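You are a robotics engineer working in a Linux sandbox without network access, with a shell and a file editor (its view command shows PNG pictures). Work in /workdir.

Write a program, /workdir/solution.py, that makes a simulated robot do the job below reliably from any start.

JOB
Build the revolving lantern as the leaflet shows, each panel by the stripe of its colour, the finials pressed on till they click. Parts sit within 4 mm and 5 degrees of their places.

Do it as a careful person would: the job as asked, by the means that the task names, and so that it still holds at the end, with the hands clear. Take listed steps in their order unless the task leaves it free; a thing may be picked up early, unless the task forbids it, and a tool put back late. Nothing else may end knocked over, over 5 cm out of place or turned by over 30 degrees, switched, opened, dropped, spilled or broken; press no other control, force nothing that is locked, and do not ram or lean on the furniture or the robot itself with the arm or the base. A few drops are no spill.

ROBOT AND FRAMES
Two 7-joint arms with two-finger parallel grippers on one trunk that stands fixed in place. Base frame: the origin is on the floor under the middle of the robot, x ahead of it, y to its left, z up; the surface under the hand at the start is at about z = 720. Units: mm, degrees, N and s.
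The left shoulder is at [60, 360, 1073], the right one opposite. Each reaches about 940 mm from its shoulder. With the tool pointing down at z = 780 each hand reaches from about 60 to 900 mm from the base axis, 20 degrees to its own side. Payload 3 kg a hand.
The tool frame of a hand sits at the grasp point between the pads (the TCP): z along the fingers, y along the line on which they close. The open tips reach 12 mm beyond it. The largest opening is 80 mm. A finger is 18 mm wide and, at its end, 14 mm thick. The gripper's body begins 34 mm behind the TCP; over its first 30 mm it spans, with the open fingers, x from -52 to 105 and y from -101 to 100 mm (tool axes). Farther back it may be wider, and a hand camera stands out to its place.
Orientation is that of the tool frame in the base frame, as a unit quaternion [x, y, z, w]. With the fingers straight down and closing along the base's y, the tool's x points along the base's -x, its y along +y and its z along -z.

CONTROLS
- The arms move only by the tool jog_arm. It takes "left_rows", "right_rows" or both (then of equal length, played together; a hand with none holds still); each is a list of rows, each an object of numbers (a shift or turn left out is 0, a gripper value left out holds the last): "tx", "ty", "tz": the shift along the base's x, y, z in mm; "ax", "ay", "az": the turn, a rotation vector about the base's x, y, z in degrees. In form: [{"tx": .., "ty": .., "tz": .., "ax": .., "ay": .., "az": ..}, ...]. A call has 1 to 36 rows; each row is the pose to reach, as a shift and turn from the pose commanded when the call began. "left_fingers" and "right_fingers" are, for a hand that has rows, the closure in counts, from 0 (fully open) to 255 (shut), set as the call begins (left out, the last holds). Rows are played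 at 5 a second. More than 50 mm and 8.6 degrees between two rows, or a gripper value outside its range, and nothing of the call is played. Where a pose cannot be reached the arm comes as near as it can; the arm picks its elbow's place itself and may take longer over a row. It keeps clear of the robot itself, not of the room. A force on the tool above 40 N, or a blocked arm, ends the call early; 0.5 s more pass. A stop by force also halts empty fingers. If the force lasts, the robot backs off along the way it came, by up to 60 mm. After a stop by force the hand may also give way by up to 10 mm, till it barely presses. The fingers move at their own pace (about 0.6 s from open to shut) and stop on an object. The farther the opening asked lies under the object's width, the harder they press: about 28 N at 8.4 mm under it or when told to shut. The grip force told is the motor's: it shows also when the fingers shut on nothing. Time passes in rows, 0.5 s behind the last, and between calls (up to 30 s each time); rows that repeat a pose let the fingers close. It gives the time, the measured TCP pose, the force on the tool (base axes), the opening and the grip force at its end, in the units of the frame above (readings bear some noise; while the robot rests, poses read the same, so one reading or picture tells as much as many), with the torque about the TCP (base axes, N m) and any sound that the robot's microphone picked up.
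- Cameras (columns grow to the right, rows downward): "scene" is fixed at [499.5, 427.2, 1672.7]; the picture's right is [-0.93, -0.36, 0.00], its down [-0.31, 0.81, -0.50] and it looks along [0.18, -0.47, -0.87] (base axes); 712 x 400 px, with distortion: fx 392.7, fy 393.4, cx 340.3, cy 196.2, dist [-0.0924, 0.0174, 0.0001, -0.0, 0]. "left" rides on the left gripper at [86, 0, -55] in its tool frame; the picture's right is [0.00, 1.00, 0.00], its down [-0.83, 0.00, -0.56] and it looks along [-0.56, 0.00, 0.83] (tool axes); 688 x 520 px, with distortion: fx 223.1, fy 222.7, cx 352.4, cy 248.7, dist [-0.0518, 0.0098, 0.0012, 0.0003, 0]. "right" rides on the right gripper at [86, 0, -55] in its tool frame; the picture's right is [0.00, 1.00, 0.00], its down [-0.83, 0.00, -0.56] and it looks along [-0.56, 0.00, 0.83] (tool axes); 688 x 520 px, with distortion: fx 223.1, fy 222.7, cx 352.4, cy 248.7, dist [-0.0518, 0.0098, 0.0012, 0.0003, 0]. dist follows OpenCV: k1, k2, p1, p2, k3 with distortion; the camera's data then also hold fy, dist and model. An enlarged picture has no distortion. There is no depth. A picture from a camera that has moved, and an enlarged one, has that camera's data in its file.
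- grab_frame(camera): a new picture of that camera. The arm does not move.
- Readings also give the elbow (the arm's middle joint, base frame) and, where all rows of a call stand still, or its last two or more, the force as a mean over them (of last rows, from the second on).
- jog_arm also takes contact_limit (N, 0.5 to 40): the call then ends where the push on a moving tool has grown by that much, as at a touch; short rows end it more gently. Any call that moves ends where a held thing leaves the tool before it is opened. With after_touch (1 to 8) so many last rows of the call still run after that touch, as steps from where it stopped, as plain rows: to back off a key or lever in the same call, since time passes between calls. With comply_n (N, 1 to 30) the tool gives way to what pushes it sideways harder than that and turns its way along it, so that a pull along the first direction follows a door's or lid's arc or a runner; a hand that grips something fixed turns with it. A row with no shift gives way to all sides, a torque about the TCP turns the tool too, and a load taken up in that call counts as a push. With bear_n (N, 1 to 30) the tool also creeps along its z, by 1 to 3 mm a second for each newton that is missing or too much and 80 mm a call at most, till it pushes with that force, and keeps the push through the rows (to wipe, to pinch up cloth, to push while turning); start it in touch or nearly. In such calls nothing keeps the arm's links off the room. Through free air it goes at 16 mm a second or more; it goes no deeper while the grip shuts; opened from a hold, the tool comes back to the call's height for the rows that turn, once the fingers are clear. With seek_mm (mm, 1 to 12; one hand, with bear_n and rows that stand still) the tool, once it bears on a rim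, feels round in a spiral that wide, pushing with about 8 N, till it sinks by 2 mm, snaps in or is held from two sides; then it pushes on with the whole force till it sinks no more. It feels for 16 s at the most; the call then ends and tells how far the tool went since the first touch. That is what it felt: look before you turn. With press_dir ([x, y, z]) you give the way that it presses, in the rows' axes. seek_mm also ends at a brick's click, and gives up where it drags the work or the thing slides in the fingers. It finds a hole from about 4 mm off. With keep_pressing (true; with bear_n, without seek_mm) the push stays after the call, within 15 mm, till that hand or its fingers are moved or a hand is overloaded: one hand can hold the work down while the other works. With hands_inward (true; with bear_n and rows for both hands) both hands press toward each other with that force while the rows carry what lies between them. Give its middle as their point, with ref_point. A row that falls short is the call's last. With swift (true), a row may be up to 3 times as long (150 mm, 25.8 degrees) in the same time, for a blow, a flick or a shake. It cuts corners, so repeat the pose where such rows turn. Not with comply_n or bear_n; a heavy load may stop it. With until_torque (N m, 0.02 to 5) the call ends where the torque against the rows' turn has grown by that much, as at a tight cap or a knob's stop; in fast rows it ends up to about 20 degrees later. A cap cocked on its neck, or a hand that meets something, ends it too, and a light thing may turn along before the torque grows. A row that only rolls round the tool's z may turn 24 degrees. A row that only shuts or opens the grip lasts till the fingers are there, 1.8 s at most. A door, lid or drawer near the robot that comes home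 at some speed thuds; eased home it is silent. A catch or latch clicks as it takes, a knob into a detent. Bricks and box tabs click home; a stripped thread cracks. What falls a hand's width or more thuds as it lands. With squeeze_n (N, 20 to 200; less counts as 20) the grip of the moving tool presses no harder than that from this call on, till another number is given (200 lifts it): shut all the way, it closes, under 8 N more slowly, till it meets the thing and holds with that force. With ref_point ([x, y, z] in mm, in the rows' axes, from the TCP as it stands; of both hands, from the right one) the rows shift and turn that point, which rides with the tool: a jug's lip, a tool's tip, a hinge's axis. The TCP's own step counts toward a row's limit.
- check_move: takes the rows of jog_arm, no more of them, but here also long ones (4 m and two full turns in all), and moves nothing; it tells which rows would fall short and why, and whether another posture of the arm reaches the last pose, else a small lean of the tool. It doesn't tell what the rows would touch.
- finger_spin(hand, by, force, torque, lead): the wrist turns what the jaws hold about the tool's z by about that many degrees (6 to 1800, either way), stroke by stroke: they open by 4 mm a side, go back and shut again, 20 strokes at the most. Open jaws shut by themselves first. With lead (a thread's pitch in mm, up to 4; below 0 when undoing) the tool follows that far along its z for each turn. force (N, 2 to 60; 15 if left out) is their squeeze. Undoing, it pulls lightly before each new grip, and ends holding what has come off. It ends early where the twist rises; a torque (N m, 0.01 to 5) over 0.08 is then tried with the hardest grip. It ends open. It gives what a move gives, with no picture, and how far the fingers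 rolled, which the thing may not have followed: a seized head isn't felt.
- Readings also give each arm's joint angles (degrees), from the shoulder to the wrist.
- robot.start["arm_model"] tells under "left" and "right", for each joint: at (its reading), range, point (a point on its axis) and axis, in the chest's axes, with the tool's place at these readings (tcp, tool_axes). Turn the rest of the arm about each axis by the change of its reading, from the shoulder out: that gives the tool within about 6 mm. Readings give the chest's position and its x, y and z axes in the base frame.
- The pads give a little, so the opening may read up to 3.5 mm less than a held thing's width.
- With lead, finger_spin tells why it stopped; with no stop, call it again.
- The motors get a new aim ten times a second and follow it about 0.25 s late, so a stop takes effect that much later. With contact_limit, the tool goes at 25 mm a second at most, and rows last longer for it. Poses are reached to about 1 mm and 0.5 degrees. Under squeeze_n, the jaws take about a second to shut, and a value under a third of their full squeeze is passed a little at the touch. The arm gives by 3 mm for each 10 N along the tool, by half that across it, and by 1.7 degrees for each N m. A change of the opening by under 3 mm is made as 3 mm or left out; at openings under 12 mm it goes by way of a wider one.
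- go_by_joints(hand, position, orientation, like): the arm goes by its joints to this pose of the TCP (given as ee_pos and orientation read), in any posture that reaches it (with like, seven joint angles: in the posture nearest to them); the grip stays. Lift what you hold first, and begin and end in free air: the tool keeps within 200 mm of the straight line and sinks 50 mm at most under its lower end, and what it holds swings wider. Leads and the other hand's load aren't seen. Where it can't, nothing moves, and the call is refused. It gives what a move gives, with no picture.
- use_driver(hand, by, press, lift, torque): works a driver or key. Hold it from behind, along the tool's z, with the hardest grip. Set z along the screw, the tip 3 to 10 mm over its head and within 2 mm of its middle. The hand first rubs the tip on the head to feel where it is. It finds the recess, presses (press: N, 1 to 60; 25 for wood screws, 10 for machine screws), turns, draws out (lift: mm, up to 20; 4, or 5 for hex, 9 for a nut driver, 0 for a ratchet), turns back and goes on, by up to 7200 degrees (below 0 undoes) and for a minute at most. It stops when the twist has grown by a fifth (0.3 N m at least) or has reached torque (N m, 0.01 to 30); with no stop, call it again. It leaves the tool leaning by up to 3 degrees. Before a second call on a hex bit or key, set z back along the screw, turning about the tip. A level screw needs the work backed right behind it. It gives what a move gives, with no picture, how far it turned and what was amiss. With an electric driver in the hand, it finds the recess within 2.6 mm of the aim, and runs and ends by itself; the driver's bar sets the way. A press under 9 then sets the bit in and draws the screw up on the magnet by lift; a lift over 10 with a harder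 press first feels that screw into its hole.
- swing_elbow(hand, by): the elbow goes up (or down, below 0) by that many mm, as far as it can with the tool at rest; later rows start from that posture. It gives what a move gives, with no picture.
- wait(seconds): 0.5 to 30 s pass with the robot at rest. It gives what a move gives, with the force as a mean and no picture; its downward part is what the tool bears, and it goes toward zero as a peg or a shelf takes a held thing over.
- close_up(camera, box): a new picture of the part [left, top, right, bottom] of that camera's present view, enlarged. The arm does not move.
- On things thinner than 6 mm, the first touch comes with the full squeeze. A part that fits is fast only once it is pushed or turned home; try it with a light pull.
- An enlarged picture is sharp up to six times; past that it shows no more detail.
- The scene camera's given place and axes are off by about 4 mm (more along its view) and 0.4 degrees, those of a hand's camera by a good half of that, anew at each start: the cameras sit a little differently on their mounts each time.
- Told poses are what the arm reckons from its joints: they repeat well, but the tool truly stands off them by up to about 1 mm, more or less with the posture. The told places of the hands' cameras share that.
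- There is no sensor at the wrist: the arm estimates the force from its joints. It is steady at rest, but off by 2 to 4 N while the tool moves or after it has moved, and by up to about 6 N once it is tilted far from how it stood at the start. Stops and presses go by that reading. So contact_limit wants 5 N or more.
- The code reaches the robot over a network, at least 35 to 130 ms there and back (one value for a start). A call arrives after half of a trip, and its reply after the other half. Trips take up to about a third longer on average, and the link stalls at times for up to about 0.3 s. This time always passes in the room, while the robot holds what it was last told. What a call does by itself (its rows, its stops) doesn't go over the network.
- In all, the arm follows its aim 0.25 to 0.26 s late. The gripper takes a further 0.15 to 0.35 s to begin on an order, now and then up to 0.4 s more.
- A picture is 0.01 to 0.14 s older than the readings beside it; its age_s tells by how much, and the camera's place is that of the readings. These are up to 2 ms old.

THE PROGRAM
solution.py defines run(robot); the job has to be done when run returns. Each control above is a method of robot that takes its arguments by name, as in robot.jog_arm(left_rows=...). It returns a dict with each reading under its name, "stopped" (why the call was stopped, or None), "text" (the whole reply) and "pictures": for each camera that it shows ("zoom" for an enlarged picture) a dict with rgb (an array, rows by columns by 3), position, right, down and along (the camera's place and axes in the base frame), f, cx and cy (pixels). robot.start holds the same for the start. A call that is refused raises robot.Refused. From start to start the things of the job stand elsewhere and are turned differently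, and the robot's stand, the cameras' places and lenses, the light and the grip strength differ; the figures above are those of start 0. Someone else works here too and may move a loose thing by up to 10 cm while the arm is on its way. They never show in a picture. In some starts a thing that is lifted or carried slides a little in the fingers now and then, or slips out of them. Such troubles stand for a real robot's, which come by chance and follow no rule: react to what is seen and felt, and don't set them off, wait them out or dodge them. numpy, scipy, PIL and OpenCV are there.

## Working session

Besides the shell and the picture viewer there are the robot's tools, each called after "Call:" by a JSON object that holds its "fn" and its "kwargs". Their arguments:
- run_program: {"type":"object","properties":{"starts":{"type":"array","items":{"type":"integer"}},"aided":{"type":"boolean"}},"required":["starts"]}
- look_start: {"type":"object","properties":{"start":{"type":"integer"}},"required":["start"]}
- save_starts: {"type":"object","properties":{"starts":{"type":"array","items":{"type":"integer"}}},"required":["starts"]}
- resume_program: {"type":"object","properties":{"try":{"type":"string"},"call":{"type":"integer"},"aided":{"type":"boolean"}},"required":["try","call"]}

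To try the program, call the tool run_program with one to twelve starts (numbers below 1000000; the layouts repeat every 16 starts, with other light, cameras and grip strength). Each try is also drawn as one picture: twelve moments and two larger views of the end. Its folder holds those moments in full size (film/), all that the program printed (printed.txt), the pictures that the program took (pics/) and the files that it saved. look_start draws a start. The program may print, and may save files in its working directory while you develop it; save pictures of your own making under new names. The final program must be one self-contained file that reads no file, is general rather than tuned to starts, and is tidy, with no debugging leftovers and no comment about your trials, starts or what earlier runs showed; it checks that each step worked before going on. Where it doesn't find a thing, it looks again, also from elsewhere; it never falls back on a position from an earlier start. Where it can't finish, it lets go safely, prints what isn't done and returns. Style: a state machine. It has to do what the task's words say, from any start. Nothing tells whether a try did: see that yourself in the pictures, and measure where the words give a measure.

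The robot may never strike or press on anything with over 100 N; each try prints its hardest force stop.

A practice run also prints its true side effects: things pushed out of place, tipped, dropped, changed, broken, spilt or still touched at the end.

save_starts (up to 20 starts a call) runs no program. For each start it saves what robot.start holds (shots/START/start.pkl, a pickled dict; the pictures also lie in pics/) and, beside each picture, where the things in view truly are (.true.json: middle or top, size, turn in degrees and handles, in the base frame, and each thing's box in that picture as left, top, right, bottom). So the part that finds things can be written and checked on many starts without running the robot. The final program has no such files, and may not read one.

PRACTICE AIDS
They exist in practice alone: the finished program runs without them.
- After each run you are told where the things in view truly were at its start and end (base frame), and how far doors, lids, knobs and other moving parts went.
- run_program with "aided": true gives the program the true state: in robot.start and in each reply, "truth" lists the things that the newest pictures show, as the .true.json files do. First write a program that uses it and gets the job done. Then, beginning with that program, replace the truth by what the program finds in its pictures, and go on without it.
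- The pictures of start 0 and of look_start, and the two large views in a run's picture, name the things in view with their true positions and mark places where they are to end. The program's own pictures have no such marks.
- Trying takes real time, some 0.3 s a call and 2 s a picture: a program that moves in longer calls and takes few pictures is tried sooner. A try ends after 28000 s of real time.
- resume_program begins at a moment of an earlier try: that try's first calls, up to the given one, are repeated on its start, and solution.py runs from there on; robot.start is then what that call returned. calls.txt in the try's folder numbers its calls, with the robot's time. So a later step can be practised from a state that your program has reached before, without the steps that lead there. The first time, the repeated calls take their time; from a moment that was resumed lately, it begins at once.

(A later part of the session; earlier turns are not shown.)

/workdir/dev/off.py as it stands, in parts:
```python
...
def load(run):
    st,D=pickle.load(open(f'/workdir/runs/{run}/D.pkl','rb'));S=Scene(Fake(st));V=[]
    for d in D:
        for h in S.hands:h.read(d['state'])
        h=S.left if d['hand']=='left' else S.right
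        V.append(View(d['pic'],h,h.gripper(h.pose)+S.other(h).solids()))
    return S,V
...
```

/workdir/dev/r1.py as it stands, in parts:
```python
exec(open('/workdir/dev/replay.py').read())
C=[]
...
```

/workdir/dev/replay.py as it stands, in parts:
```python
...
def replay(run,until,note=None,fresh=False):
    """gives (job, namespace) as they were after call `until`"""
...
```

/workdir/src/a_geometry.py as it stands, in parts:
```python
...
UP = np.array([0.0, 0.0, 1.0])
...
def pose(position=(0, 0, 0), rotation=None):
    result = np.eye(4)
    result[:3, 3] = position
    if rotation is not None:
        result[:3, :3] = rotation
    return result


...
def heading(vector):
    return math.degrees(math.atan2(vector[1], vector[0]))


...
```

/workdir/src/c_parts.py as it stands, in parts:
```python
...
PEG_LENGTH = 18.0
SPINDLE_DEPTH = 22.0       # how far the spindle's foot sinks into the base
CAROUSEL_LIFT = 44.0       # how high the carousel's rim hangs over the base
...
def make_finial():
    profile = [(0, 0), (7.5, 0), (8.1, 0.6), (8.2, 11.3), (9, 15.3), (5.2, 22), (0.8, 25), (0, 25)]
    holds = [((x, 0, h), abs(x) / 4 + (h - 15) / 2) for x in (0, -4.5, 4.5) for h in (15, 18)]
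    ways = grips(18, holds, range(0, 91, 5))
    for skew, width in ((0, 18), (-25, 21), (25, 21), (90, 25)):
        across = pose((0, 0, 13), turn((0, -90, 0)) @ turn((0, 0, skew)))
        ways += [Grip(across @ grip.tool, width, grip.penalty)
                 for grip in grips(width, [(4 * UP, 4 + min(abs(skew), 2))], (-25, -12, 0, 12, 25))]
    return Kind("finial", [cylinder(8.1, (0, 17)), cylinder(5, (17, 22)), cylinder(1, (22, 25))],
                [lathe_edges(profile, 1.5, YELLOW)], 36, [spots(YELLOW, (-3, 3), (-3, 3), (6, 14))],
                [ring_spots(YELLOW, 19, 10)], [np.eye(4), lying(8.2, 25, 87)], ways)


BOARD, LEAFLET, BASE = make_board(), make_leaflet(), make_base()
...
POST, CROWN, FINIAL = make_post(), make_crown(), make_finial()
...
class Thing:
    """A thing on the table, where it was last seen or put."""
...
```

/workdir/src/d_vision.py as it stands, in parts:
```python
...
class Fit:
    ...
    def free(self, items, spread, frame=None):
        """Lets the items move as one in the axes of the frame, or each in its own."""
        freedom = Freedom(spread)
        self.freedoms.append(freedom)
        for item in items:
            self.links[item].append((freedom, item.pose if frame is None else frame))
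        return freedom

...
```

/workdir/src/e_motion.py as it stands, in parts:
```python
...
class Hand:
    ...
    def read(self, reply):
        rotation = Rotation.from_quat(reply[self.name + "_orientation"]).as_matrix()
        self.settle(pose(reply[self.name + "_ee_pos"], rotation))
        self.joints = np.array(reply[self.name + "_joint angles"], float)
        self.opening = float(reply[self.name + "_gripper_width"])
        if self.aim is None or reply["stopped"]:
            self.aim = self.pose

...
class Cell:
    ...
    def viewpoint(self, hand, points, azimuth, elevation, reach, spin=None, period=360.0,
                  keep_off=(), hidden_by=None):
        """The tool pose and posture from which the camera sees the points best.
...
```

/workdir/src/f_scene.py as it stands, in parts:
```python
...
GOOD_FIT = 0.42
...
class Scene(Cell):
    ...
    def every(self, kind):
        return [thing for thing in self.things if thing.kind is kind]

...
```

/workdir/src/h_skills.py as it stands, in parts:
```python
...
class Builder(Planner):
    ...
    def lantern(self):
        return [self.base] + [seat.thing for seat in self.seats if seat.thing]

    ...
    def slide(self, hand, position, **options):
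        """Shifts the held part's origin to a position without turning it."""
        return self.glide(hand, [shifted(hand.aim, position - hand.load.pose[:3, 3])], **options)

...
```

```bash
cd /workdir && cat src/h_skills.py src/i_job.py
```

```text
# ----------------------------------------------------------------------------------------------
# Skills: gripping, measuring a held part against its seat, steering it, and letting go.
# ----------------------------------------------------------------------------------------------
TOUCH = 7.0                # N; the push at which a guarded move ends
PRESS = 33.0               # N; the most that a finial is pressed with


class Builder(Planner):
    """The planner, the lantern's seats and the single moves of the work."""

    def __init__(self, robot):
        super().__init__(robot)
        self.seats = lantern_seats()

    def lantern(self):
        return [self.base] + [seat.thing for seat in self.seats if seat.thing]

    def loose(self, kind):
        return [thing for thing in self.every(kind) if thing not in self.lantern()]

    def set_fingers(self, hand, opening):
        self.play(hand, [hand.aim], opening)

    def holds(self, hand):
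        """Whether the fingers are still as far apart as when they took their load."""
        return hand.opening > hand.grip_width - min(4.0, 0.6 * hand.grip_width)

    def grip(self, hand, thing, grip, tool):
        """Comes down on a thing with open fingers and closes them on it."""
        above, opening = shifted(tool, 14 * rising(tool)), hand.opening
        self.glide(hand, [above, tool], step=8.0, contact_limit=TOUCH + 1)
        if distance(hand.pose, tool) > 2.5:
            raise Trouble(f"the fingers met something on the way to a {thing.kind.name}")
        self.set_fingers(hand, 0.0)
        self.note("grip", thing, width=hand.opening, off=hand.pose[:3, 3] - tool[:3, 3])  #dev
        if not max(0.5, grip.width - 6) < hand.opening < grip.width + 4:
            self.set_fingers(hand, opening)
            raise Trouble(f"the fingers didn't close on a {thing.kind.name}")
        hand.load, hand.hold, hand.grip_width = thing, inverse(grip.tool), hand.opening
        thing.views, thing.support = [], None

    def rise(self, hand, by, way=None):
        self.glide(hand, [shifted(hand.aim, by * (rising(hand.aim) if way is None else way))],
                   step=8.0, rest=0, contact_limit=2 * TOUCH)

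    def let_go(self, hand, opening):
        self.set_fingers(hand, opening)
        hand.load = hand.hold = None
        self.rise(hand, PICK_RISE)

    def post_watcher(self, hand, points, lowest):
        """Brings the other hand to look at the points along the fingers' closing line.

        It leaves room for the hand to go down to the lowest pose. Gives the hands that see them."""
        watcher, path = self.other(hand), hand.arm.follow(hand.joints, [lowest])
        keep_off = hand.solids() + (hand.solids(lowest, path[-1]) if path is not None else [])
        top = shifted(hand.pose, 25 * UP)
        keep_off += hand.gripper(top) + [CAMERA_BODY.moved(top)] + [
            solid for solid in (hand.load.solids() if hand.load else [])]
        hidden_by = self.solids(hand.load) + hand.solids()
        found = self.viewpoint(watcher, points, heading(hand.pose[:3, 1]), 35, 230, period=180,
                               keep_off=keep_off, hidden_by=hidden_by)
        try:
            if found and distance(found[0], watcher.aim) > 0:
                self.travel(watcher, *found, may_displace=False)
        except NoWay:
            found = None
        return [hand, watcher] if found else [hand]

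    def gauge(self, thing, seat, lookers, holder=None):
        """Measures a part and the lantern around its seat in the same pictures.

        The lantern is placed as the first of the lookers reckons it. Gives the part's quality."""
        near = [guide.thing for guide in seat.guides] + self.every(CROWN) * (seat.kind is FINIAL)
        mouth = apply(seat.entry(self.base.pose), seat.kind.skin * (1, 1, 0))
        views = [self.picture(hand, np.vstack([mouth, thing.skin()]), 34) for hand in lookers]
        before, frame = self.base.pose, pose(mouth.mean(0))
        fit = Fit(views, [thing, self.base] + near, self.solids(thing, self.base, *near))
        whole = fit.free([self.base] + near + [thing] * (holder is None), (1.2, 1.2, 0.6, 0.1, 0.1, 0.5), frame)
        for other in near:
            fit.free([other], (0.3, 0.3, 0.3, 0.5, 0.5, 1.0 if other.kind is CROWN else 2.0))
        fit.search(whole, 3.0, [self.base] + near, views[:1])
        for view in views[1:]:
            fit.search(fit.free([view], (1.3, 1.3, 1.3, 0.08, 0.08, 0.08), frame), 4.0, [self.base] + near, [view])
        if holder:
            play = 1.5 if thing.kind.is_round else 0.6
            own = fit.free([thing], (2.0, 0.6, 2.0, play, 2.5, play), holder.pose)
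        else:
            own = fit.free([thing], (1.5, 1.5, 1.5, 1.5, 1.5, 2.0), pose(thing.middle()))
        fit.search(own, 5.0, [thing])
        fit.refine()
        for _ in range(2):
            if fit.quality(thing) < GOOD_FIT + 0.08:
                own.spread = own.spread * (2.2, 1.3, 2.2, 1.3, 2.2, 1.3)
                for reach in (16.0, 7.0):
                    fit.search(own, reach, [thing])
                fit.refine()
        for other in self.lantern():
            if other not in fit.things:
                other.pose = self.base.pose @ inverse(before) @ other.pose
        quality, frame_quality = fit.quality(thing), max(fit.quality(other) for other in [self.base] + near)
        self.note("gauge", thing, views=views, things=fit.things, q=quality, fq=frame_quality, own=own.value, whole=whole.value[[0, 1, 2, 5]])  #dev
        if frame_quality < GOOD_FIT:
            raise LanternMoved("the lantern isn't where it was")
        if holder:
            holder.hold = inverse(holder.pose) @ thing.pose
        return quality

    def steer(self, hand, goal, **options):
        """Brings the held part to a pose, turning it only if its tilt or yaw is truly off."""
        thing = hand.load
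        goal = thing.kind.twin(goal, thing.pose)
        if angle_between(goal, thing.pose) > 0.55:
            target = goal @ inverse(thing.pose) @ hand.aim
        else:
            target = shifted(hand.aim, goal[:3, 3] - thing.pose[:3, 3])
        return self.glide(hand, [target], **options)

    def slide(self, hand, position, **options):
        """Shifts the held part's origin to a position without turning it."""
        return self.glide(hand, [shifted(hand.aim, position - hand.load.pose[:3, 3])], **options)

    def depth_in(self, thing, seat):
        """How far the highest point of a part's underside is past its seat's entry."""
        underside = apply(thing.pose, thing.kind.skin * (1, 1, 0))
        return seat.entry(self.base.pose)[2, 3] - underside[:, 2].max()

    def misfit(self, seat, thing):
        """How far a part is from its place: in mm at its middle, and in degrees."""
        place = seat.kind.twin(self.base.pose @ seat.local, thing.pose)
        return (float(np.linalg.norm(apply(place, seat.kind.middle) - thing.middle())),
                angle_between(place, thing.pose))


# ----------------------------------------------------------------------------------------------
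# The job as a state machine. Each state is a method that gives the next state.
# ----------------------------------------------------------------------------------------------
MOST_TROUBLES = 6          # in a row, with nothing achieved between them
ENTRY_TRIES = 5


class Job(Builder):
    def __init__(self, robot):
        super().__init__(robot)
        self.task = None               # the plan that is being carried out
        self.seat = None               # where it leads; None if the thing is only put aside
        self.lookers = []
        self.origin = None             # where the base stood at first
        self.site = None               # where the lantern is built
        self.trouble, self.troubles, self.tries = None, 0, 0

    def run(self):
        state = self.survey
        while state:
            self.note("state", name=state.__name__)  #dev
            try:
                state = state()
            except Trouble as trouble:
                print(f"Trouble: {trouble}.")
                self.trouble, self.troubles = trouble, self.troubles + 1
                if state == self.finish:
                    return
                state = self.recover if self.troubles <= MOST_TROUBLES else self.finish

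    def survey(self):
        self.take_stock()
        self.origin = self.base.pose
        self.site = self.best_site()
        return self.choose

    def best_site(self):
        """Where the base has to stand for the panels to be in reach: as near its place as may be."""
        sites = []
        for drag in DRAGS:
            site = shifted(self.origin, (-drag, 0, 0))
            frame = [Thing(seat.kind, site @ seat.local) for seat in self.seats if seat.step in (4, 5)]
            self.things += frame
            plans = [self.cheapest([(panel, seat) for panel in self.every(seat.kind)], site)[0]
                     for seat in self.seats if seat.kind in PANELS]
            del self.things[-len(frame):]
            worst = max(plan.cost if plan else np.inf for plan in plans)
            self.note("site", drag=drag, worst=worst)  #dev
            sites.append((worst + 0.05 * drag + 2.0 * (drag > 0) + 3.0 * (drag > 45), -drag, site))
            if worst < 7:
                break
        return min(sites, key=lambda entry: entry[:2])[2]

    def cheapest(self, pairs, base):
        """The cheapest plan for any pair of a thing and a seat, and that seat."""
        best, chosen = None, None
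        for thing, seat in pairs:
            plan = self.plan(thing, self.seat_places(seat, base), best.cost - 0.5 if best else np.inf)
            if plan:
                best, chosen = plan, seat
        return best, chosen

    def footprint(self):
        """The room that the lantern takes, from where the base stands to where it is to stand."""
        block = box((-80, 80), (-80, 80), (0, 185))
        return [block.moved(frame) for frame in (self.base.pose, self.site, self.origin)]

    def choose(self):
        """Decides what is to be moved next, and how."""
        empty = [seat for seat in self.seats if not seat.thing]
        self.seat, self.tries = None, 0
        if not empty:
            return self.push_back
        to_drag = len(empty) == len(self.seats) and distance(self.base.pose, self.site) > 8
        in_the_way = [thing for thing in self.loose(FINIAL)
                      if tilt_of(thing.pose) > 20 or least_gap(thing.skin(), self.footprint()) < 39]
        in_the_way += [thing for kind in (TEA_LIGHT, CAROUSEL) for thing in self.loose(kind)
                       if to_drag and least_gap(thing.skin(), self.footprint()) < 8]
        in_the_way.sort(key=lambda thing: tilt_of(thing.pose))
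        lying = [(thing, False) for thing in in_the_way if tilt_of(thing.pose) > 60]
        for thing, upright in [(thing, True) for thing in in_the_way] + lying:
            spots = self.free_spots(thing, self.footprint(), upright)
            self.task = spots and self.plan(thing, spots)
            if self.task:
                return self.approach
        if to_drag:
            self.task = self.plan(self.base, Places(self.site @ self.base.kind.symmetries[:1]))
            if self.task:
                return self.approach
        supports = [thing.support for thing in self.things]
        for seat in [seat for seat in empty if seat.step == empty[0].step]:
            parts = [thing for thing in self.loose(seat.kind) if thing not in supports]
            self.task, self.seat = self.cheapest([(thing, seat) for thing in parts], self.base.pose)
            if self.task:
                return self.approach
        return self.unblock

    def unblock(self):
        """Plans to lean a panel that bars the way to the next part against another panel."""
        seat = next(seat for seat in self.seats if not seat.thing)
        places = self.seat_places(seat, self.base.pose)
        panels = [panel for kind in PANELS for panel in self.loose(kind)]
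        movable = [panel for panel in panels if panel not in [other.support for other in panels]]
        for count, part in itertools.product((1, 2), self.loose(seat.kind)):
            near = sorted(movable, key=lambda panel: distance(panel.pose, part.pose))
            for panel, *more in itertools.combinations(near[:3], count):
                if not self.plan(part, places, without=[panel] + more):
                    continue
                uprights = [other for other in panels if other not in [panel] + more and not other.support]
                uprights.sort(key=lambda other: (round(other.pose[0, 3] / 30), distance(other.pose, panel.pose)))
                for frame, support in itertools.chain(*(self.leaning_places(panel, other) for other in uprights)):
                    self.task = self.plan(panel, Places(frame @ panel.kind.symmetries))
                    before, panel.pose = panel.pose, frame
                    freed = self.task and support not in more and self.plan(part, places, without=more)
                    panel.pose = before
                    if freed:
                        self.task.support = support
                        return self.approach
        raise Trouble(f"no {seat.kind.name} can be brought to its place")

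    def approach(self):
        """Brings the hand over the thing and makes sure that the thing is still there."""
        hand, thing, pick = self.task.hand, self.task.thing, self.task.pick
        self.note("task", thing, plan=self.task)  #dev
        self.travel(hand, pick.above, pick.posture, pick.opening)
        if not self.confirm(thing, hand):
            self.seek(thing)
            return self.choose
        tool = thing.kind.twin(thing.pose, pick.frame) @ self.task.grip.tool
        if distance(tool, pick.tool) > 3.5 or angle_between(tool, pick.tool) > 4:
            thing.views = []
            return self.choose
        pick.tool = tool
        return self.grasp

    def grasp(self):
        task = self.task
        self.grip(task.hand, task.thing, task.grip, task.pick.tool)
        if task.thing is self.base:
            return self.drag
        self.rise(task.hand, PICK_RISE)
        return self.carry

    def drag(self):
        """Draws the base, held by the wall between its wells, to the site."""
        hand = self.task.hand
        self.slide(hand, np.r_[self.site[:2, 3], self.base.pose[2, 3]], step=4.0, contact_limit=25)
        self.let_go(hand, self.task.place.opening)
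        if not self.confirm(self.base, hand):
            raise LanternMoved("the base didn't follow the hand")
        return self.choose

    def carry(self):
        hand, place = self.task.hand, self.task.place
        self.travel(hand, place.above, place.posture)
        if not self.holds(hand):
            raise Trouble(f"a {hand.load.kind.name} slipped out")
        if not self.seat:
            return self.set_down
        entry = self.seat.entry(self.base.pose)
        points = apply(entry, self.seat.kind.skin[::1 + len(self.seat.kind.skin) // 24] * (1, 1, 0.3) + 3 * UP)
        self.lookers = self.post_watcher(hand, points, place.tool)
        return self.line_up

    def set_down(self):
        """Puts a thing aside and sees how it has come to stand."""
        hand, thing, place = self.task.hand, self.task.thing, self.task.place
        self.glide(hand, [shifted(place.tool, 10 * UP)], step=10.0, rest=0, contact_limit=TOUCH)
        self.glide(hand, [place.tool], step=2.5, contact_limit=TOUCH)
        self.let_go(hand, place.opening)
        thing.support = self.task.support
        if not thing.support and tilt_of(thing.pose) < 30:
            thing.pose = flat_pose(*thing.pose[:2, 3], BOARD_TOP)
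        view = self.picture(hand, thing.skin(), 30)
        spread = (2, 2, 0.5, 2, 2, 2) if thing.support else (4, 4, 0.3, 0.3, 0.3, 1)
        quality = self.measure(thing, [view], spread, (8.0, 4.0))
        self.note("aside", thing, views=[view], q=quality, off=thing.pose[:3, 3] - place.frame[:3, 3])  #dev
        if quality < GOOD_FIT + 0.15 * (thing.kind is FINIAL):
            self.seek(thing)
        else:
            thing.views, self.troubles = [view], 0
        return self.choose

    def sight(self):
        if self.gauge(self.task.thing, self.seat, self.lookers, self.task.hand) < GOOD_FIT:
            raise Trouble(f"the {self.seat.kind.name} isn't in the hand as it should be")

    def line_up(self):
        """Steers the part, by what the cameras see, to just over its seat."""
        hand, thing = self.task.hand, self.task.thing
        for height in (6.5, 3.5):
            self.sight()
            entry = self.seat.entry(self.base.pose)
            over = thing.pose[2, 3] - entry[2, 3]
            if over > height + 8 or angle_between(thing.kind.twin(entry, thing.pose), thing.pose) > 2:
                self.steer(hand, shifted(entry, max(over - 1.5, height + 4) * UP), step=5.0)
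            self.steer(hand, shifted(entry, height * UP), step=5.0, contact_limit=TOUCH)
        for height in (2.3, 1.1):
            self.slide(hand, entry[:3, 3] + height * UP)
        self.note("lined", off=thing.pose[:3, 3] - entry[:3, 3], turn=turn_vector(thing.kind.twin(entry, thing.pose)[:3, :3] @ thing.pose[:3, :3].T))  #dev
        return self.enter

    def enter(self):
        """Lowers the part a little way into its seat, and backs out if it doesn't go in."""
        hand, thing = self.task.hand, self.task.thing
        entry, sink = self.seat.entry(self.base.pose), min(5.0, self.seat.depth - 1.5)
        reply = self.slide(hand, entry[:3, 3] - sink * UP, step=1.3, contact_limit=TOUCH)
        self.sight()
        depth = self.depth_in(thing, self.seat)
        self.note("enter", depth=depth, reply=reply)  #dev
        if depth > sink - 2.6:
            return self.press if thing.kind is FINIAL else self.lower
        self.rise(hand, 11.0, UP)
        self.tries += 1
        if self.tries >= ENTRY_TRIES:
            raise Trouble(f"a {thing.kind.name} doesn't go into its seat")
        return self.line_up

    def lower(self):
        hand, thing = self.task.hand, self.task.thing
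        bottom = self.seat.entry(self.base.pose)[:3, 3] - (self.task.place.rise - self.seat.hover - 0.2) * UP
        if thing.pose[2, 3] > bottom[2] + 10:
            self.slide(hand, bottom + 6 * UP, step=4.0, rest=0, contact_limit=TOUCH + 2)
        reply = self.slide(hand, bottom, step=1.5, contact_limit=TOUCH)
        self.note("lower", left=thing.pose[:3, 3] - bottom, reply=reply)  #dev
        return self.release

    def press(self):
        hand = self.task.hand
        bottom = self.seat.entry(self.base.pose)[:3, 3] - (self.seat.depth + 12) * UP
        reply = self.slide(hand, bottom, step=1.2, contact_limit=PRESS)
        self.note("press", left=hand.load.pose[:3, 3] - bottom - 12 * UP, reply=reply)  #dev
        self.slide(hand, bottom + 12.5 * UP)
        return self.release

    def release(self):
        self.let_go(self.task.hand, self.task.place.opening)
        return self.inspect

    def inspect(self):
        thing, seat = self.task.thing, self.seat
        quality = self.gauge(thing, seat, self.lookers)
        off, turned = self.misfit(seat, thing)
        self.note("inspect", thing, off=off, turned=turned, at=(inverse(self.base.pose) @ thing.pose)[:3, 3])  #dev
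        if quality < GOOD_FIT:
            self.seek(thing)
        if quality < GOOD_FIT or off > 30.0 or turned > 40.0:
            raise Trouble(f"a {thing.kind.name} doesn't sit in its place")
        seat.thing, self.troubles = thing, 0
        return self.choose

    def recover(self):
        """Gets clear after a trouble, and finds out where the things are."""
        if not self.site is not None:
            return self.survey
        return self.finish

    def push_back(self):
        return self.finish

    def finish(self):
        """Lets go, takes the hands away and tells what isn't done."""
        for hand in self.hands:
            if not hand.load:
                self.travel(hand, hand.home)
        missing = [seat.kind.name for seat in self.seats if not seat.thing]
        print("Not in place: " + ", ".join(missing) + "." if missing else "The lantern is built.")


def run(robot):
    Job(robot).run()
```

```bash
cd /workdir && cat dev/hooks.py dev/build.py dev/replay.py dev/p1.py dev/off.py; ls runs | tail; df -h . | tail -1; tail -40 runs/014_start12/log.txt | cut -c1-260
```

```text
import pickle as _pk, time as _tm, os as _os
np.set_printoptions(suppress=True, precision=1, linewidth=250)
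def _overlay(view,things,solids):
    im=view.rgb.copy()
    for t in things:
        if t.kind.edges is None:continue
        tr=Trace(view,t,solids,1.0)
        if not tr.count:continue
        off,cl=tr.match(1.0);g=cl*np.exp(-.5*off**2/(.35**2+tr.grain**2))
        for p,q in zip(view.project(tr.points)[0],g): cv2.circle(im,(int(p[0]*16),int(p[1]*16)),24,(0,255,0) if q>.4 else (0,80,255),-1,cv2.LINE_AA,4)
    return im
class _Logged:
    def __init__(s,r): s.r=r;s.start=r.start;s.Refused=r.Refused;s.n=0;s.f=open('replies.pkl','wb');_pk.dump(r.start,s.f);s.t=0
    def __getattr__(s,name):
        def f(**k):
            try: reply=getattr(s.r,name)(**k)
            except s.r.Refused as e:
                _pk.dump((name,k,str(e)),s.f);raise
            s.n+=1;s.t=reply.get('time_s',s.t)
            slim=dict(reply);slim['pictures']={c:{a:b for a,b in p.items() if a!='rgb'} for c,p in reply.get('pictures',{}).items()}
            _pk.dump((name,k,slim),s.f);s.f.flush()
            if reply.get('stopped') or reply.get('sound'): _LOG.write('   #%d %s stopped=%s sound=%s\n'%(s.n,name,reply.get('stopped'),reply.get('sound')))
            return reply
        return f
_LOG=None
def _note(self,what,thing=None,views=(),things=None,plan=None,reply=None,**k):
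    n=getattr(self.robot,'n',0);B=self.origin[:3,3] if self.origin is not None else 0
    if what=='state':
        if k['name'] in('recover','unblock','finish','push_back'):_LOG.write('#%d %s\n'%(n,k['name']))
        return
    out=['#%d'%n,what]
    if thing is not None and what in('task','find','aside'): out+=[thing.kind.name,thing.middle()-B,'tilt %.0f'%tilt_of(thing.pose)]
    if plan: out+=[plan.hand.name,'c%.1f'%plan.cost,'to',plan.place.frame[:3,3]-B,'tilt %.0f'%tilt_of(plan.place.frame),'z',plan.pick.tool[:3,2]*10,plan.place.tool[:3,2]*10,'t=%.0f real=%.0f cpu=%.0f'%(self.robot.t,_tm.time()-_T0,_tm.process_time())]
    for a,b in k.items(): out+=[a,'%.2f'%b if isinstance(b,float) else b]
    if reply is not None: out+=['F',np.array(reply[self.task.hand.name+'_ft_force'])]
    _LOG.write(' '.join(map(str,out))+'\n');_LOG.flush()
    if views:
        _os.makedirs('ov',exist_ok=True)
        cv2.imwrite('ov/%03d_%s.jpg'%(n,what),np.hstack([cv2.resize(_overlay(v,things or [thing],self.solids()+thing.solids()),(800,600),interpolation=cv2.INTER_AREA) for v in views])[...,::-1])
Scene.note=_note
def run(robot):
    global _LOG,_T0
    _LOG=open('log.txt','w');_T0=_tm.time();_p=print
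    globals()['print']=lambda *a:(_p(*a),_LOG.write('#%d PRINT %s\n'%(job.robot.n,' '.join(map(str,a)))),_LOG.flush())
    job=Job(_Logged(robot));job.run();_LOG.write('end t=%.0f real=%.0f cpu=%.0f\n'%(job.robot.t,_tm.time()-_T0,_tm.process_time()));_LOG.close()
import glob,sys
s=''.join(open(f).read() for f in sorted(glob.glob('/workdir/src/*.py')))
if sys.argv[1]=='dev':
    s="import os;os.environ['OMP_NUM_THREADS']=os.environ['OPENBLAS_NUM_THREADS']='1'\n"+s+open('/workdir/dev/hooks.py').read()+''.join(open(f).read() for f in sys.argv[2:])
else:
    s=''.join(l for l in s.splitlines(True) if not l.rstrip().endswith('#dev'))
    import re;s=re.sub(r'\n\n\n(    def )',r'\n\n\1',s)
compile(s,'s','exec');open('/workdir/solution.py','w').write(s);print(len(s.splitlines()),'lines')
import os;os.environ['OMP_NUM_THREADS']=os.environ['OPENBLAS_NUM_THREADS']='1'
import pickle,glob,sys,time,json,cv2,numpy as np
np.set_printoptions(suppress=True,precision=1,linewidth=200)
class Stop(BaseException):pass
def records(run):
    f=open(f'/workdir/runs/{run}/replies.pkl','rb');out=[]
    try:
        while True:out.append(pickle.load(f))
    except EOFError:return out
class Replay:
    class Refused(Exception):pass
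    def __init__(s,run,until):
        s.run=run;r=records(run);s.start=r[0];s.rec=r[1:];s.i=0;s.n=0;s.until=until;s.t=0;s.files=sorted(glob.glob(f'/workdir/runs/{run}/pics/*_zoom.png'),key=lambda f:int(f.split('/')[-1].split('_')[0]))
    def __getattr__(s,name):
        def f(**k):
            if s.n>=s.until or s.i>=len(s.rec):raise Stop()
            nm,kk,reply=s.rec[s.i];s.i+=1
            if nm!=name:print('diverged at',s.n,nm,name);raise Stop()
            if isinstance(reply,str):raise s.Refused(reply)
            s.n+=1
            if name=='close_up':reply['pictures']['zoom']['rgb']=cv2.imread(s.files.pop(0))[...,::-1].copy()
            return reply
        return f
def replay(run,until,note=None,fresh=False):
    """gives (job, namespace) as they were after call `until`"""
    src=open(f'/workdir/runs/{run}/solution.py').read();src=src[:src.index('import pickle as _pk')]
    if fresh:src=''.join(open(f).read() for f in sorted(glob.glob('/workdir/src/*.py')))
    G={};exec(compile(src,'sol','exec'),G);G['print']=lambda *a:None
    if note:G['Scene'].note=note
    job=G['Job'](Replay(run,until))
    try:job.run()
    except Stop:pass
    return job,G
# plan the whole job on true layouts
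exec(open('/workdir/dev/off.py').read())
Bs={0:(760,-80),1:(810,-130),2:(760,20),3:(810,-80),4:(760,-180),5:(810,-180),6:(810,-130),7:(760,-80),8:(810,-30),9:(810,-130),10:(760,-180),11:(760,-80),12:(760,-180),13:(810,-80),14:(810,-180),15:(810,-80)}
NAMES={'post':POST,'light':TEA_LIGHT,'carousel':CAROUSEL,'spindle':SPINDLE,'crown':CROWN,'finial':FINIAL}
def true_job(s):
    st=pickle.load(open(f'/workdir/shots/{s}/start.pkl','rb'));J=Job(Fake(st));B=np.array([*Bs[s],732.])
    J.base=Thing(BASE,pose(B));J.board=Thing(BOARD,pose(B+(-41,0,-12)));J.things=[J.base,J.board,Thing(LEAFLET,pose(B+(140,15,-12)))]
    rng=np.random.default_rng(s)
    for t in truth(s):
        n=t['name'].split();k=NAMES.get(n[-1]);c=np.array(t['centre'],float)
        if k in(TEA_LIGHT,CAROUSEL,FINIAL):
            d=np.array([-1,0,0.]) if c[0]-B[0]<-195 and (c[1]-B[1]>-425) else np.array([0,-1,0.])
            if k is FINIAL:d=turn((0,0,rng.uniform(0,360)))@d;c[2]=740.3 if t['tilt'] else 744.5
            R=turn(t['tilt']*np.cross(UP,d));th=Thing(k,pose(c-R@k.middle,R));regauged(th);J.things.append(th)
    while len(J.every(FINIAL))<4:
        y=max((-90,-30,30,90),key=lambda y:min(abs(f.middle()[1]-B[1]-y) for f in J.every(FINIAL)))
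        J.things.append(Thing(FINIAL,pose(B+(-125,y,0))@turn4(rng.uniform(0,360))@FINIAL.rests[1]))
    for y in(200,250,300,350,400):J.things+=[Thing(POST if y<400 else SPINDLE,pose(B+(-145,y,0))),Thing(RACK,pose(B+(-145,y,0)))]
    J.things.append(Thing(CROWN,pose(B+(0,270,8))))
    for k,x,y in((YELLOW_PANEL,-43,-225),(RED_PANEL,22,-225),(RED_PANEL,-43,-362),(YELLOW_PANEL,22,-362)):
        f=flat_pose(*B+(x,y,0),90);J.things+=[Thing(k,f@pose(rotation=turn((rng.choice([-2,2]),0,0)))),Thing(RAILS,f)]
    return J,B
def turn4(a):return flat_pose(0,0,0,a)
def desc(J,p,B):
    sl=lambda st:min(p.hand.arm.slack(st.tool),p.hand.arm.slack(st.above))
    return '%s %s c%.0f(%.0f %.0f) sl%.0f/%.0f'%(p.thing.kind.name[:5],p.hand.name[0],p.cost,p.pick.cost,p.place.cost,sl(p.pick),sl(p.place))
if __name__=='__main__':
  for s in map(int,sys.argv[1:]):
    J,B=true_job(s);t0=time.time();J.origin=J.base.pose;out=[]
    J.note=lambda *a,**k:out.append('drag%.0f:%.1f'%(k['drag'],k['worst'])) if a[0]=='site' else None
    J.site=J.best_site();out.append('%.0fs'%(time.time()-t0))
    try:
      while True:
        t1=time.time();st=J.choose()
        if st==J.unblock:st=st()
        if st==J.push_back:break
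        p=J.task;th=p.thing;th.pose=p.place.frame;th.support=p.support
        if J.seat:J.seat.thing=th
        elif th.kind is FINIAL and tilt_of(th.pose)<30:tl=tilt_of(th.pose);th.pose=flat_pose(*th.pose[:2,3],732);out.append('[%d %d t%.0f]'%(*(th.pose[:2,3]-B[:2]),tl))
        if len(out)>25:raise Trouble('loop')
        if time.time()-t1>8 and J.seat:raise Trouble('slow '+str([(f.middle()-B,heading(f.pose[:3,2])) for f in J.loose(FINIAL)]))
        if p.cost>9 and th.kind is not FINIAL or not J.seat and th.kind is not FINIAL or tilt_of(th.pose)>60 or time.time()-t1>15:out.append(desc(J,p,B)+' %.0fs;'%(time.time()-t1))
    except Trouble as e:out.append('FAIL '+str(e))
    print(s,*out,'total %.0fs'%(time.time()-t0),flush=True)
import os;os.environ['OMP_NUM_THREADS']=os.environ['OPENBLAS_NUM_THREADS']='1'
import pickle,json,glob,sys,time
exec(compile(''.join(open(f).read() for f in sorted(glob.glob('/workdir/src/*.py'))),'all','exec'))
np.set_printoptions(suppress=True,precision=1,linewidth=200)
def truth(s):
    T={}
    for f in glob.glob(f'/workdir/shots/{s%16}/pics/*.true.json'):
        for t in json.load(open(f))['things']: T[(t['name'],tuple(t['centre']))]=t
    return list(T.values())
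class Fake:
    class Refused(Exception): pass
    def __init__(s,start): s.start=start
def load(run):
    st,D=pickle.load(open(f'/workdir/runs/{run}/D.pkl','rb'));S=Scene(Fake(st));V=[]
    for d in D:
        for h in S.hands:h.read(d['state'])
        h=S.left if d['hand']=='left' else S.right
        V.append(View(d['pic'],h,h.gripper(h.pose)+S.other(h).solids()))
    return S,V
def overlay(view,things,solids,crop=None,size=None):
    im=view.rgb.copy();k=1;o=np.zeros(2)
    if crop is not None:
        px=view.project(crop.skin())[0];c=(px.min(0)+px.max(0))/2;half=max((px.max(0)-px.min(0)).max()*.65,20);k=size/2/half;o=c-half
        im=cv2.warpAffine(im,np.array([[k,0,-o[0]*k],[0,k,-o[1]*k]]),(size,size),flags=cv2.INTER_CUBIC)
    for t in things:
        if t.kind.edges is None:continue
        tr=Trace(view,t,solids,1.0)
        if not tr.count:continue
        off,cl=tr.match(1.0);g=cl*np.exp(-.5*off**2/(.35**2+tr.grain**2))
        for p,q in zip((view.project(tr.points)[0]-o)*k,g): cv2.circle(im,(int(p[0]*16),int(p[1]*16)),18,(0,255,0) if q>.4 else (0,80,255),-1,cv2.LINE_AA,4)
    return im
def sheet(ims,out,cols):
    h=max(i.shape[0] for i in ims);w=max(i.shape[1] for i in ims);W=np.zeros((h*((len(ims)+cols-1)//cols),w*cols,3),np.uint8)
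    for k,i in enumerate(ims): W[k//cols*h:k//cols*h+i.shape[0],k%cols*w:k%cols*w+i.shape[1]]=i
    cv2.imwrite(out,W[...,::-1])
010_start0
011_start3
012_start10
012_start12
012_start14
012_start2
013_start1
013_start11
013_start12
014_start12
/dev/vda        252G  2.1G   80G   3% /
#377 lined off [ 0.2 -0.4  1. ] turn [ 0.2 -0.1  0. ]
#380 gauge q 0.66 fq 0.79 own [-0.   0.1  0.4  0.   0.   0. ] whole [ 0.  -0.1 -0.2 -0. ]
#380 enter depth 5.00 F [1.  2.6 0.5]
#382 lower left [ 0.3  0.4 -0. ] F [1.5 2.9 0.1]
#386 gauge q 0.62 fq 0.73 own [ 1.1 -0.3  1.7  0.2  0.  -0. ] whole [ 0.2  0.2  0.1 -0. ]
#386 inspect off 2.85 turned 0.21 at [  1.9 -57.4  29.9]
#386 task red panel [  22.3 -225.7   59.4] tilt 2 right c2.3 to [-57.5   0.1  27.4] tilt 0 z [ -0.3  -0.  -10. ] [  0.   0. -10.] t=678 real=968 cpu=93
#388 confirm quality 0.52 moved [ 1.1  0.1 -0.2]
#390 grip width 2.30 off [-0.1  0.2 -0. ]
#394 gauge q 0.57 fq 0.77 own [-1.   1.2 -0.1 -0.  -0.3 -0.5] whole [-0.6 -0.7  0.  -0.2]
#397 gauge q 0.56 fq 0.76 own [-0.   0.2 -0.3  0.   0.4  0.3] whole [-0.2 -0.1 -0.   0.1]
#400 lined off [-0.2  0.5  1.5] turn [ 0.2  0.1 -0. ]
#402 gauge q 0.61 fq 0.76 own [-0.5  0.1  0.3 -0.1 -0.1  0.1] whole [ 0.  -0.1  0.2  0. ]
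#402 enter depth 5.88 F [0.  1.  0.2]
#404 lower left [-0.4  0.   0.4] F [0.7 2.7 1.3]
#407 gauge q 0.58 fq 0.75 own [ 0.   0.5  0.8 -0.1 -0.3  0.1] whole [ 0.1  0.2 -0.1 -0. ]
#407 inspect off 2.11 turned 0.49 at [-57.7   1.8  28.3]
#407 task crown [  0.1 270.4  11.4] tilt 0 right c2.1 to [ -0.3  -0.9 147.6] tilt 0 z [-0.1  1.7 -9.9] [ 1.8  0.  -9.8] t=714 real=1025 cpu=95
#410 confirm quality 0.80 moved [ 0.3 -1.   0.2]
#412 grip width 25.50 off [ 0.4  0.4 -0.1]
#417 gauge q 0.71 fq 0.78 own [ 1.4  1.2 -0.4  0.3 -0.1 -0.1] whole [ 0.4  0.5 -0.7 -0. ]
#420 gauge q 0.72 fq 0.77 own [ 0.1  0.1  0.5 -0.   0.  -0.1] whole [0.3 0.3 0.1 0.1]
#423 lined off [-0.2 -0.3  1.6] turn [ 0.2  0.2 -0.4]
#426 gauge q 0.73 fq 0.77 own [ 0.3 -0.1 -0.4 -0.1  0.1  0. ] whole [-0.3  0.1  0.3  0. ]
#426 enter depth 5.23 F [ 0.2  3.7 -0.4]
#428 lower left [-0.1  0.   0.6] F [ 0.   4.2 -0.5]
#432 gauge q 0.68 fq 0.78 own [ 1.1 -0.  -0.9  0.2  0.7 -0.1] whole [-0.   0.4  0.1  0.1]
#432 inspect off 1.52 turned 0.70 at [  1.5   0.2 148. ]
#432 task finial [-150.3   29.9   12.5] tilt 1 right c0.7 to [ 58.1  58.5 155.4] tilt 0 z [ 1.5  0.8 -9.9] [ 1.6  0.6 -9.8] t=752 real=1073 cpu=99
#434 confirm quality 0.59 moved [ 0.3 -0.2  0.3]
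#436 grip width 16.40 off [-0.2  0.2  0. ]
#441 gauge q 0.46 fq 0.73 own [-1.8  1.4  1.  -0.1  6.7 -0.3] whole [-0.4  0.1  0.4 -0.1]
#445 gauge q 0.47 fq 0.75 own [ 0.5  0.1 -0.4 -0.5 -2.4  0.2] whole [-0.2 -0.   0.2 -0. ]
#449 lined off [ 0.2 -0.2  0.7] turn [-0.2  0.2 -0. ]
#452 gauge q 0.34 fq 0.70 own [-1.8 -0.2  0.6  0.5  5.9 -0.2] whole [ 0.2 -0.   0.  -0. ]
#452 PRINT Trouble: the finial isn't in the hand as it should be.
#452 recover
#452 finish
#453 PRINT Not in place: finial, finial, finial, finial.
end t=778 real=1111 cpu=100
```

```bash
cd /workdir && python - <<'E'
import re
def sub(f,a,b):
    s=open(f).read();assert s.count(a)==1,(f,a,s.count(a));open(f,'w').write(s.replace(a,b))
sub('src/c_parts.py',"    profile = [(0, 0), (7.5, 0), (8.1, 0.6), (8.2, 11.3), (9, 15.3), (5.2, 22), (0.8, 25), (0, 25)]\n",
"    profile = [(0, 0), (7.5, 0), (8.1, 0.6), (8.3, 11.3), (8.7, 14.5), (8, 17), (7.1, 19), (5.8, 21),\n               (3.5, 23), (1.2, 24.5), (0, 24.7)]\n")
sub('src/c_parts.py',"SPINDLE_DEPTH = 22.0","SPINDLE_DEPTH = 21.0")
sub('src/h_skills.py',"(2.0, 0.6, 2.0, play, 2.5, play)","(2.0, 1.0, 2.0, play, 2.5, play)")
sub('src/h_skills.py',"""        found = self.viewpoint(watcher, points, heading(hand.pose[:3, 1]), 35, 230, period=180,
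                               keep_off=keep_off, hidden_by=hidden_by)
""","""        aslant = 45 if hand.load.kind is FINIAL else 0
        found = self.viewpoint(watcher, points, heading(hand.pose[:3, 1]) + aslant, 35, 230,
                               period=180 - 2 * aslant, keep_off=keep_off, hidden_by=hidden_by)
""")
sub('src/i_job.py',"        state = self.survey\n","        state = self.survey\n        state = getattr(self, 'first', state)  #dev\n")
E
cat > dev/state.py <<'E'
# python dev/state.py RUN CALL : saves the job's state after that call to /workdir/state.pkl
exec(open('/workdir/dev/replay.py').read())
run,n=sys.argv[1],int(sys.argv[2])
job,G=replay(run,n)
T=job.things
st=dict(start=job.robot.start,things=[(t.kind.name,t.pose,T.index(t.support) if t.support else None) for t in T],
 seats=[T.index(s.thing) if s.thing else None for s in job.seats],origin=job.origin,site=job.site,
 hands=[(h.mount_error,h.board_colour,h.aim) for h in job.hands],n=n,last=job.robot.rec[job.robot.i-1][2])
st['last']['pictures']={}
pickle.dump(st,open('/workdir/state.pkl','wb'));print('saved',run,n,[t.kind.name for t in job.lantern()])
E
cat > dev/resume.py <<'E'

_Job=Job
def Job(robot):
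    st=_pk.load(open('/workdir/state.pkl','rb'));now=robot.start;robot.start=st['start'];robot.n=st['n']
    job=_Job(robot);K={k.name:k for k in list(globals().values()) if isinstance(k,Kind)}
    job.things=T=[Thing(K[n],p) for n,p,_ in st['things']]
    for t,(_,_,s) in zip(T,st['things']):t.support=None if s is None else T[s]
    for seat,i in zip(job.seats,st['seats']):seat.thing=None if i is None else T[i]
    job.base,job.board=job.every(BASE)[0],job.every(BOARD)[0];job.origin,job.site=st['origin'],st['site']
    for h,(m,c,a) in zip(job.hands,st['hands']):h.read(now if h.name+'_ee_pos' in now else st['last']);h.mount_error,h.board_colour,h.aim=m,c,a
    job.first=job.choose
    return job
E
time python dev/state.py 014_start12 432; sed -n '428,436p' runs/014_start12/calls.txt | cut -c1-150
```

```text
saved 014_start12 432 ['base', 'tea light', 'tea light', 'spindle', 'carousel', 'post', 'post', 'post', 'post', 'red panel', 'yellow panel', 'yellow panel', 'red panel', 'crown']
428 748.4 s jog_arm
429 749.4 s jog_arm
430 751.6 s jog_arm
431 751.6 s close_up
432 751.7 s close_up
433 755.1 s jog_arm
434 755.2 s close_up
435 757.6 s jog_arm
436 758.7 s jog_arm
real	1m33.346s
user	1m32.906s
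sys	0m0.372s
```

```bash
cd /workdir && python - <<'E'
def sub(f,a,b):
    s=open(f).read();assert s.count(a)==1,(f,a,s.count(a));open(f,'w').write(s.replace(a,b))
sub('src/h_skills.py',"""            play = 1.5 if thing.kind.is_round else 0.6
            own = fit.free([thing], (2.0, 1.0, 2.0, play, 2.5, play), holder.pose)
""","""            play, pitch = 1.5 if thing.kind.is_round else 0.6, min(2.5, thing.kind.radius / 15)
            own = fit.free([thing], (2.0, 1.0, 2.0, min(play, pitch), pitch, play), holder.pose)
""")
sub('src/i_job.py',"self.task.hand) < GOOD_FIT:","self.task.hand) < GOOD_FIT - 0.15:")
sub('src/i_job.py',"if quality < GOOD_FIT + 0.15 * (thing.kind is FINIAL):","if quality < GOOD_FIT:")
sub('src/i_job.py',"""reply=reply)  #dev
        self.slide(hand, bottom + 12.5 * UP)""","""reply=reply)  #dev
        print({k: v for k, v in reply.items() if k not in ('pictures', 'text') and 'left' not in k and 'chest' not in k}, reply['text'][-400:])  #dev
        self.slide(hand, bottom + 12.5 * UP)""")
E
python dev/build.py dev dev/resume.py
```

```text
2170 lines
```

Call:
{"fn": "resume_program", "kwargs": {"try": "014_start12", "call": 432}}

```text
start 12: the program ran to its end; ended at 872 s after 83 calls; force stops 0; side effects: none; picture: runs/015_start12/film.png
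truly, at the start (base frame, mm): lantern post middle [615.0, 170.0, 811.0], turned -90.0 degrees; red lantern panel middle [782.0, -405.0, 791.0], turned -90.0 degrees; lantern post middle [615.0, 120.0, 811.0], turned -90.0 degrees; yellow lantern panel middle [717.0, -405.0, 791.0], turned -90.0 degrees; lantern post middle [615.0, 70.0, 811.0], turned -90.0 degrees; red lantern panel middle [717.0, -542.0, 791.0], turned -90.0 degrees; lantern post middle [615.0, 20.0, 811.0], turned -90.0 degrees; yellow lantern panel middle [782.0, -542.0, 791.0], turned -90.0 degrees; battery tea light middle [562.0, -120.0, 749.0], turned 178.0 degrees; battery tea light middle [548.0, -239.0, 744.0], turned -28.0 degrees; lantern spindle middle [615.0, 220.0, 791.0], turned -90.0 degrees; carp carousel middle [838.0, -402.0, 766.0], turned -161.0 degrees; lantern crown middle [760.0, 90.0, 744.0], turned -90.0 degrees; gilt finial middle [637.0, -118.0, 741.0], turned -148.0 degrees; gilt finial middle [610.0, -150.0, 744.0], turned -90.0 degrees; gilt finial middle [649.0, -222.0, 741.0], turned 175.0 degrees
truly, at the end (base frame, mm): lantern post middle [702.0, -121.0, 819.0], turned -180.0 degrees; red lantern panel middle [702.0, -179.0, 819.0], turned 90.0 degrees; lantern post middle [818.0, -238.0, 819.0], turned 180.0 degrees; yellow lantern panel middle [761.0, -122.0, 819.0], turned 0.0 degrees; lantern post middle [702.0, -238.0, 819.0], turned -90.0 degrees; red lantern panel middle [818.0, -179.0, 819.0], turned 90.0 degrees; lantern post middle [818.0, -122.0, 819.0], turned -180.0 degrees; yellow lantern panel middle [761.0, -237.0, 819.0], turned 0.0 degrees; battery tea light middle [760.0, -149.0, 771.0], turned 172.0 degrees; battery tea light middle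 [760.0, -211.0, 771.0], turned -172.0 degrees; lantern spindle middle [760.0, -180.0, 798.0], turned -56.0 degrees; carp carousel middle [759.0, -179.0, 838.0], turned -143.0 degrees; lantern crown middle [759.0, -179.0, 884.0], turned 180.0 degrees; gilt finial middle [635.0, -124.0, 741.0], turned -80.0 degrees; gilt finial middle [818.0, -122.0, 901.0], turned -96.0 degrees; gilt finial middle [697.0, 222.0, 744.0], turned 32.0 degrees
 0.104], 'right_ft_force': [-1.0, 2.8, 19.1], 'right_ft_torque': [-0.3, 0.11, 0.02], 'right_gripper_width': 16.4, 'right_gripper_force': 29.9, 'right_joint angles': [-4.5, 56.0, 34.2, 68.5, -35.0, 52.9, 12.9], 'right_elbow': [363.0, -337.1, 1192.7], "right joints allow a turn about the tool's z of": [130.0, -230.0], 'heard': 'snap'} e: [-1.0, 2.8, 19.1]
right_ft_torque: [-0.3, 0.11, 0.02]
right_gripper_width: 16.4
right_gripper_force: 29.9
right_joint angles: [-4.5, 56.0, 34.2, 68.5, -35.0, 52.9, 12.9]
right_elbow: [363.0, -337.1, 1192.7]
right joints allow a turn about the tool's z of: [130.0, -230.0]
chest position: [-0.3, 0.2, 1072.7]
chest axes: [[1.0, 0.0, 0.0005], [0.0, 1.0, -0.0001], [-0.0005, 0.0001, 1.0]]
heard: snap
{'stopped': None, 'time_s': 813.0, 'right_ee_pos': [818.0, -236.6, 905.6], 'right_orientation': [-0.09, 0.995, 0.01, 0.036], 'right_ft_force': [0.0, 2.0, 19.6], 'right_ft_torque': [-0.31, 0.08, 0.16], 'right_gripper_width': 16.2, 'right_gripper_force': 30.0, 'right_joint angles': [-12.6, 53.6, 33.2, 70.0, -29.3, 60.3, 11.9], 'right_elbow': [358.0, -379.8, 1205.2], "right joints allow a turn about the tool's z of": [120.0, -230.0], 'heard': 'snap'} : [0.0, 2.0, 19.6]
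right_ft_torque: [-0.31, 0.08, 0.16]
right_gripper_width: 16.2
right_gripper_force: 30.0
right_joint angles: [-12.6, 53.6, 33.2, 70.0, -29.3, 60.3, 11.9]
right_elbow: [358.0, -379.8, 1205.2]
right joints allow a turn about the tool's z of: [120.0, -230.0]
chest position: [-0.3, 0.2, 1072.7]
chest axes: [[1.0, 0.0, 0.0005], [0.0, 1.0, -0.0001], [-0.0005, 0.0001, 1.0]]
heard: snap
{'stopped': None, 'time_s': 851.9, 'right_ee_pos': [686.4, -130.1, 907.9], 'right_orientation': [-0.176, 0.983, -0.003, -0.055], 'right_ft_force': [1.5, 3.4, 0.8], 'right_ft_torque': [-0.44, 0.11, 0.2], 'right_gripper_width': 16.2, 'right_gripper_force': 29.5, 'right_joint angles': [-14.9, 43.5, 43.8, 91.4, -30.8, 64.8, 17.2], 'right_elbow': [327.1, -372.0, 1261.0], "right joints allow a turn about the tool's z of": [30.0, -240.0]} -0.003, -0.055]
right_ft_force: [1.5, 3.4, 0.8]
right_ft_torque: [-0.44, 0.11, 0.2]
right_gripper_width: 16.2
right_gripper_force: 29.5
right_joint angles: [-14.9, 43.5, 43.8, 91.4, -30.8, 64.8, 17.2]
right_elbow: [327.1, -372.0, 1261.0]
right joints allow a turn about the tool's z of: [30.0, -240.0]
chest position: [0.2, 0.1, 1072.7]
chest axes: [[1.0, 0.0, 0.0], [0.0, 1.0, 0.0], [0.0, 0.0, 1.0]]
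Trouble: a finial doesn't sit in its place.
Not in place: finial, finial.
```

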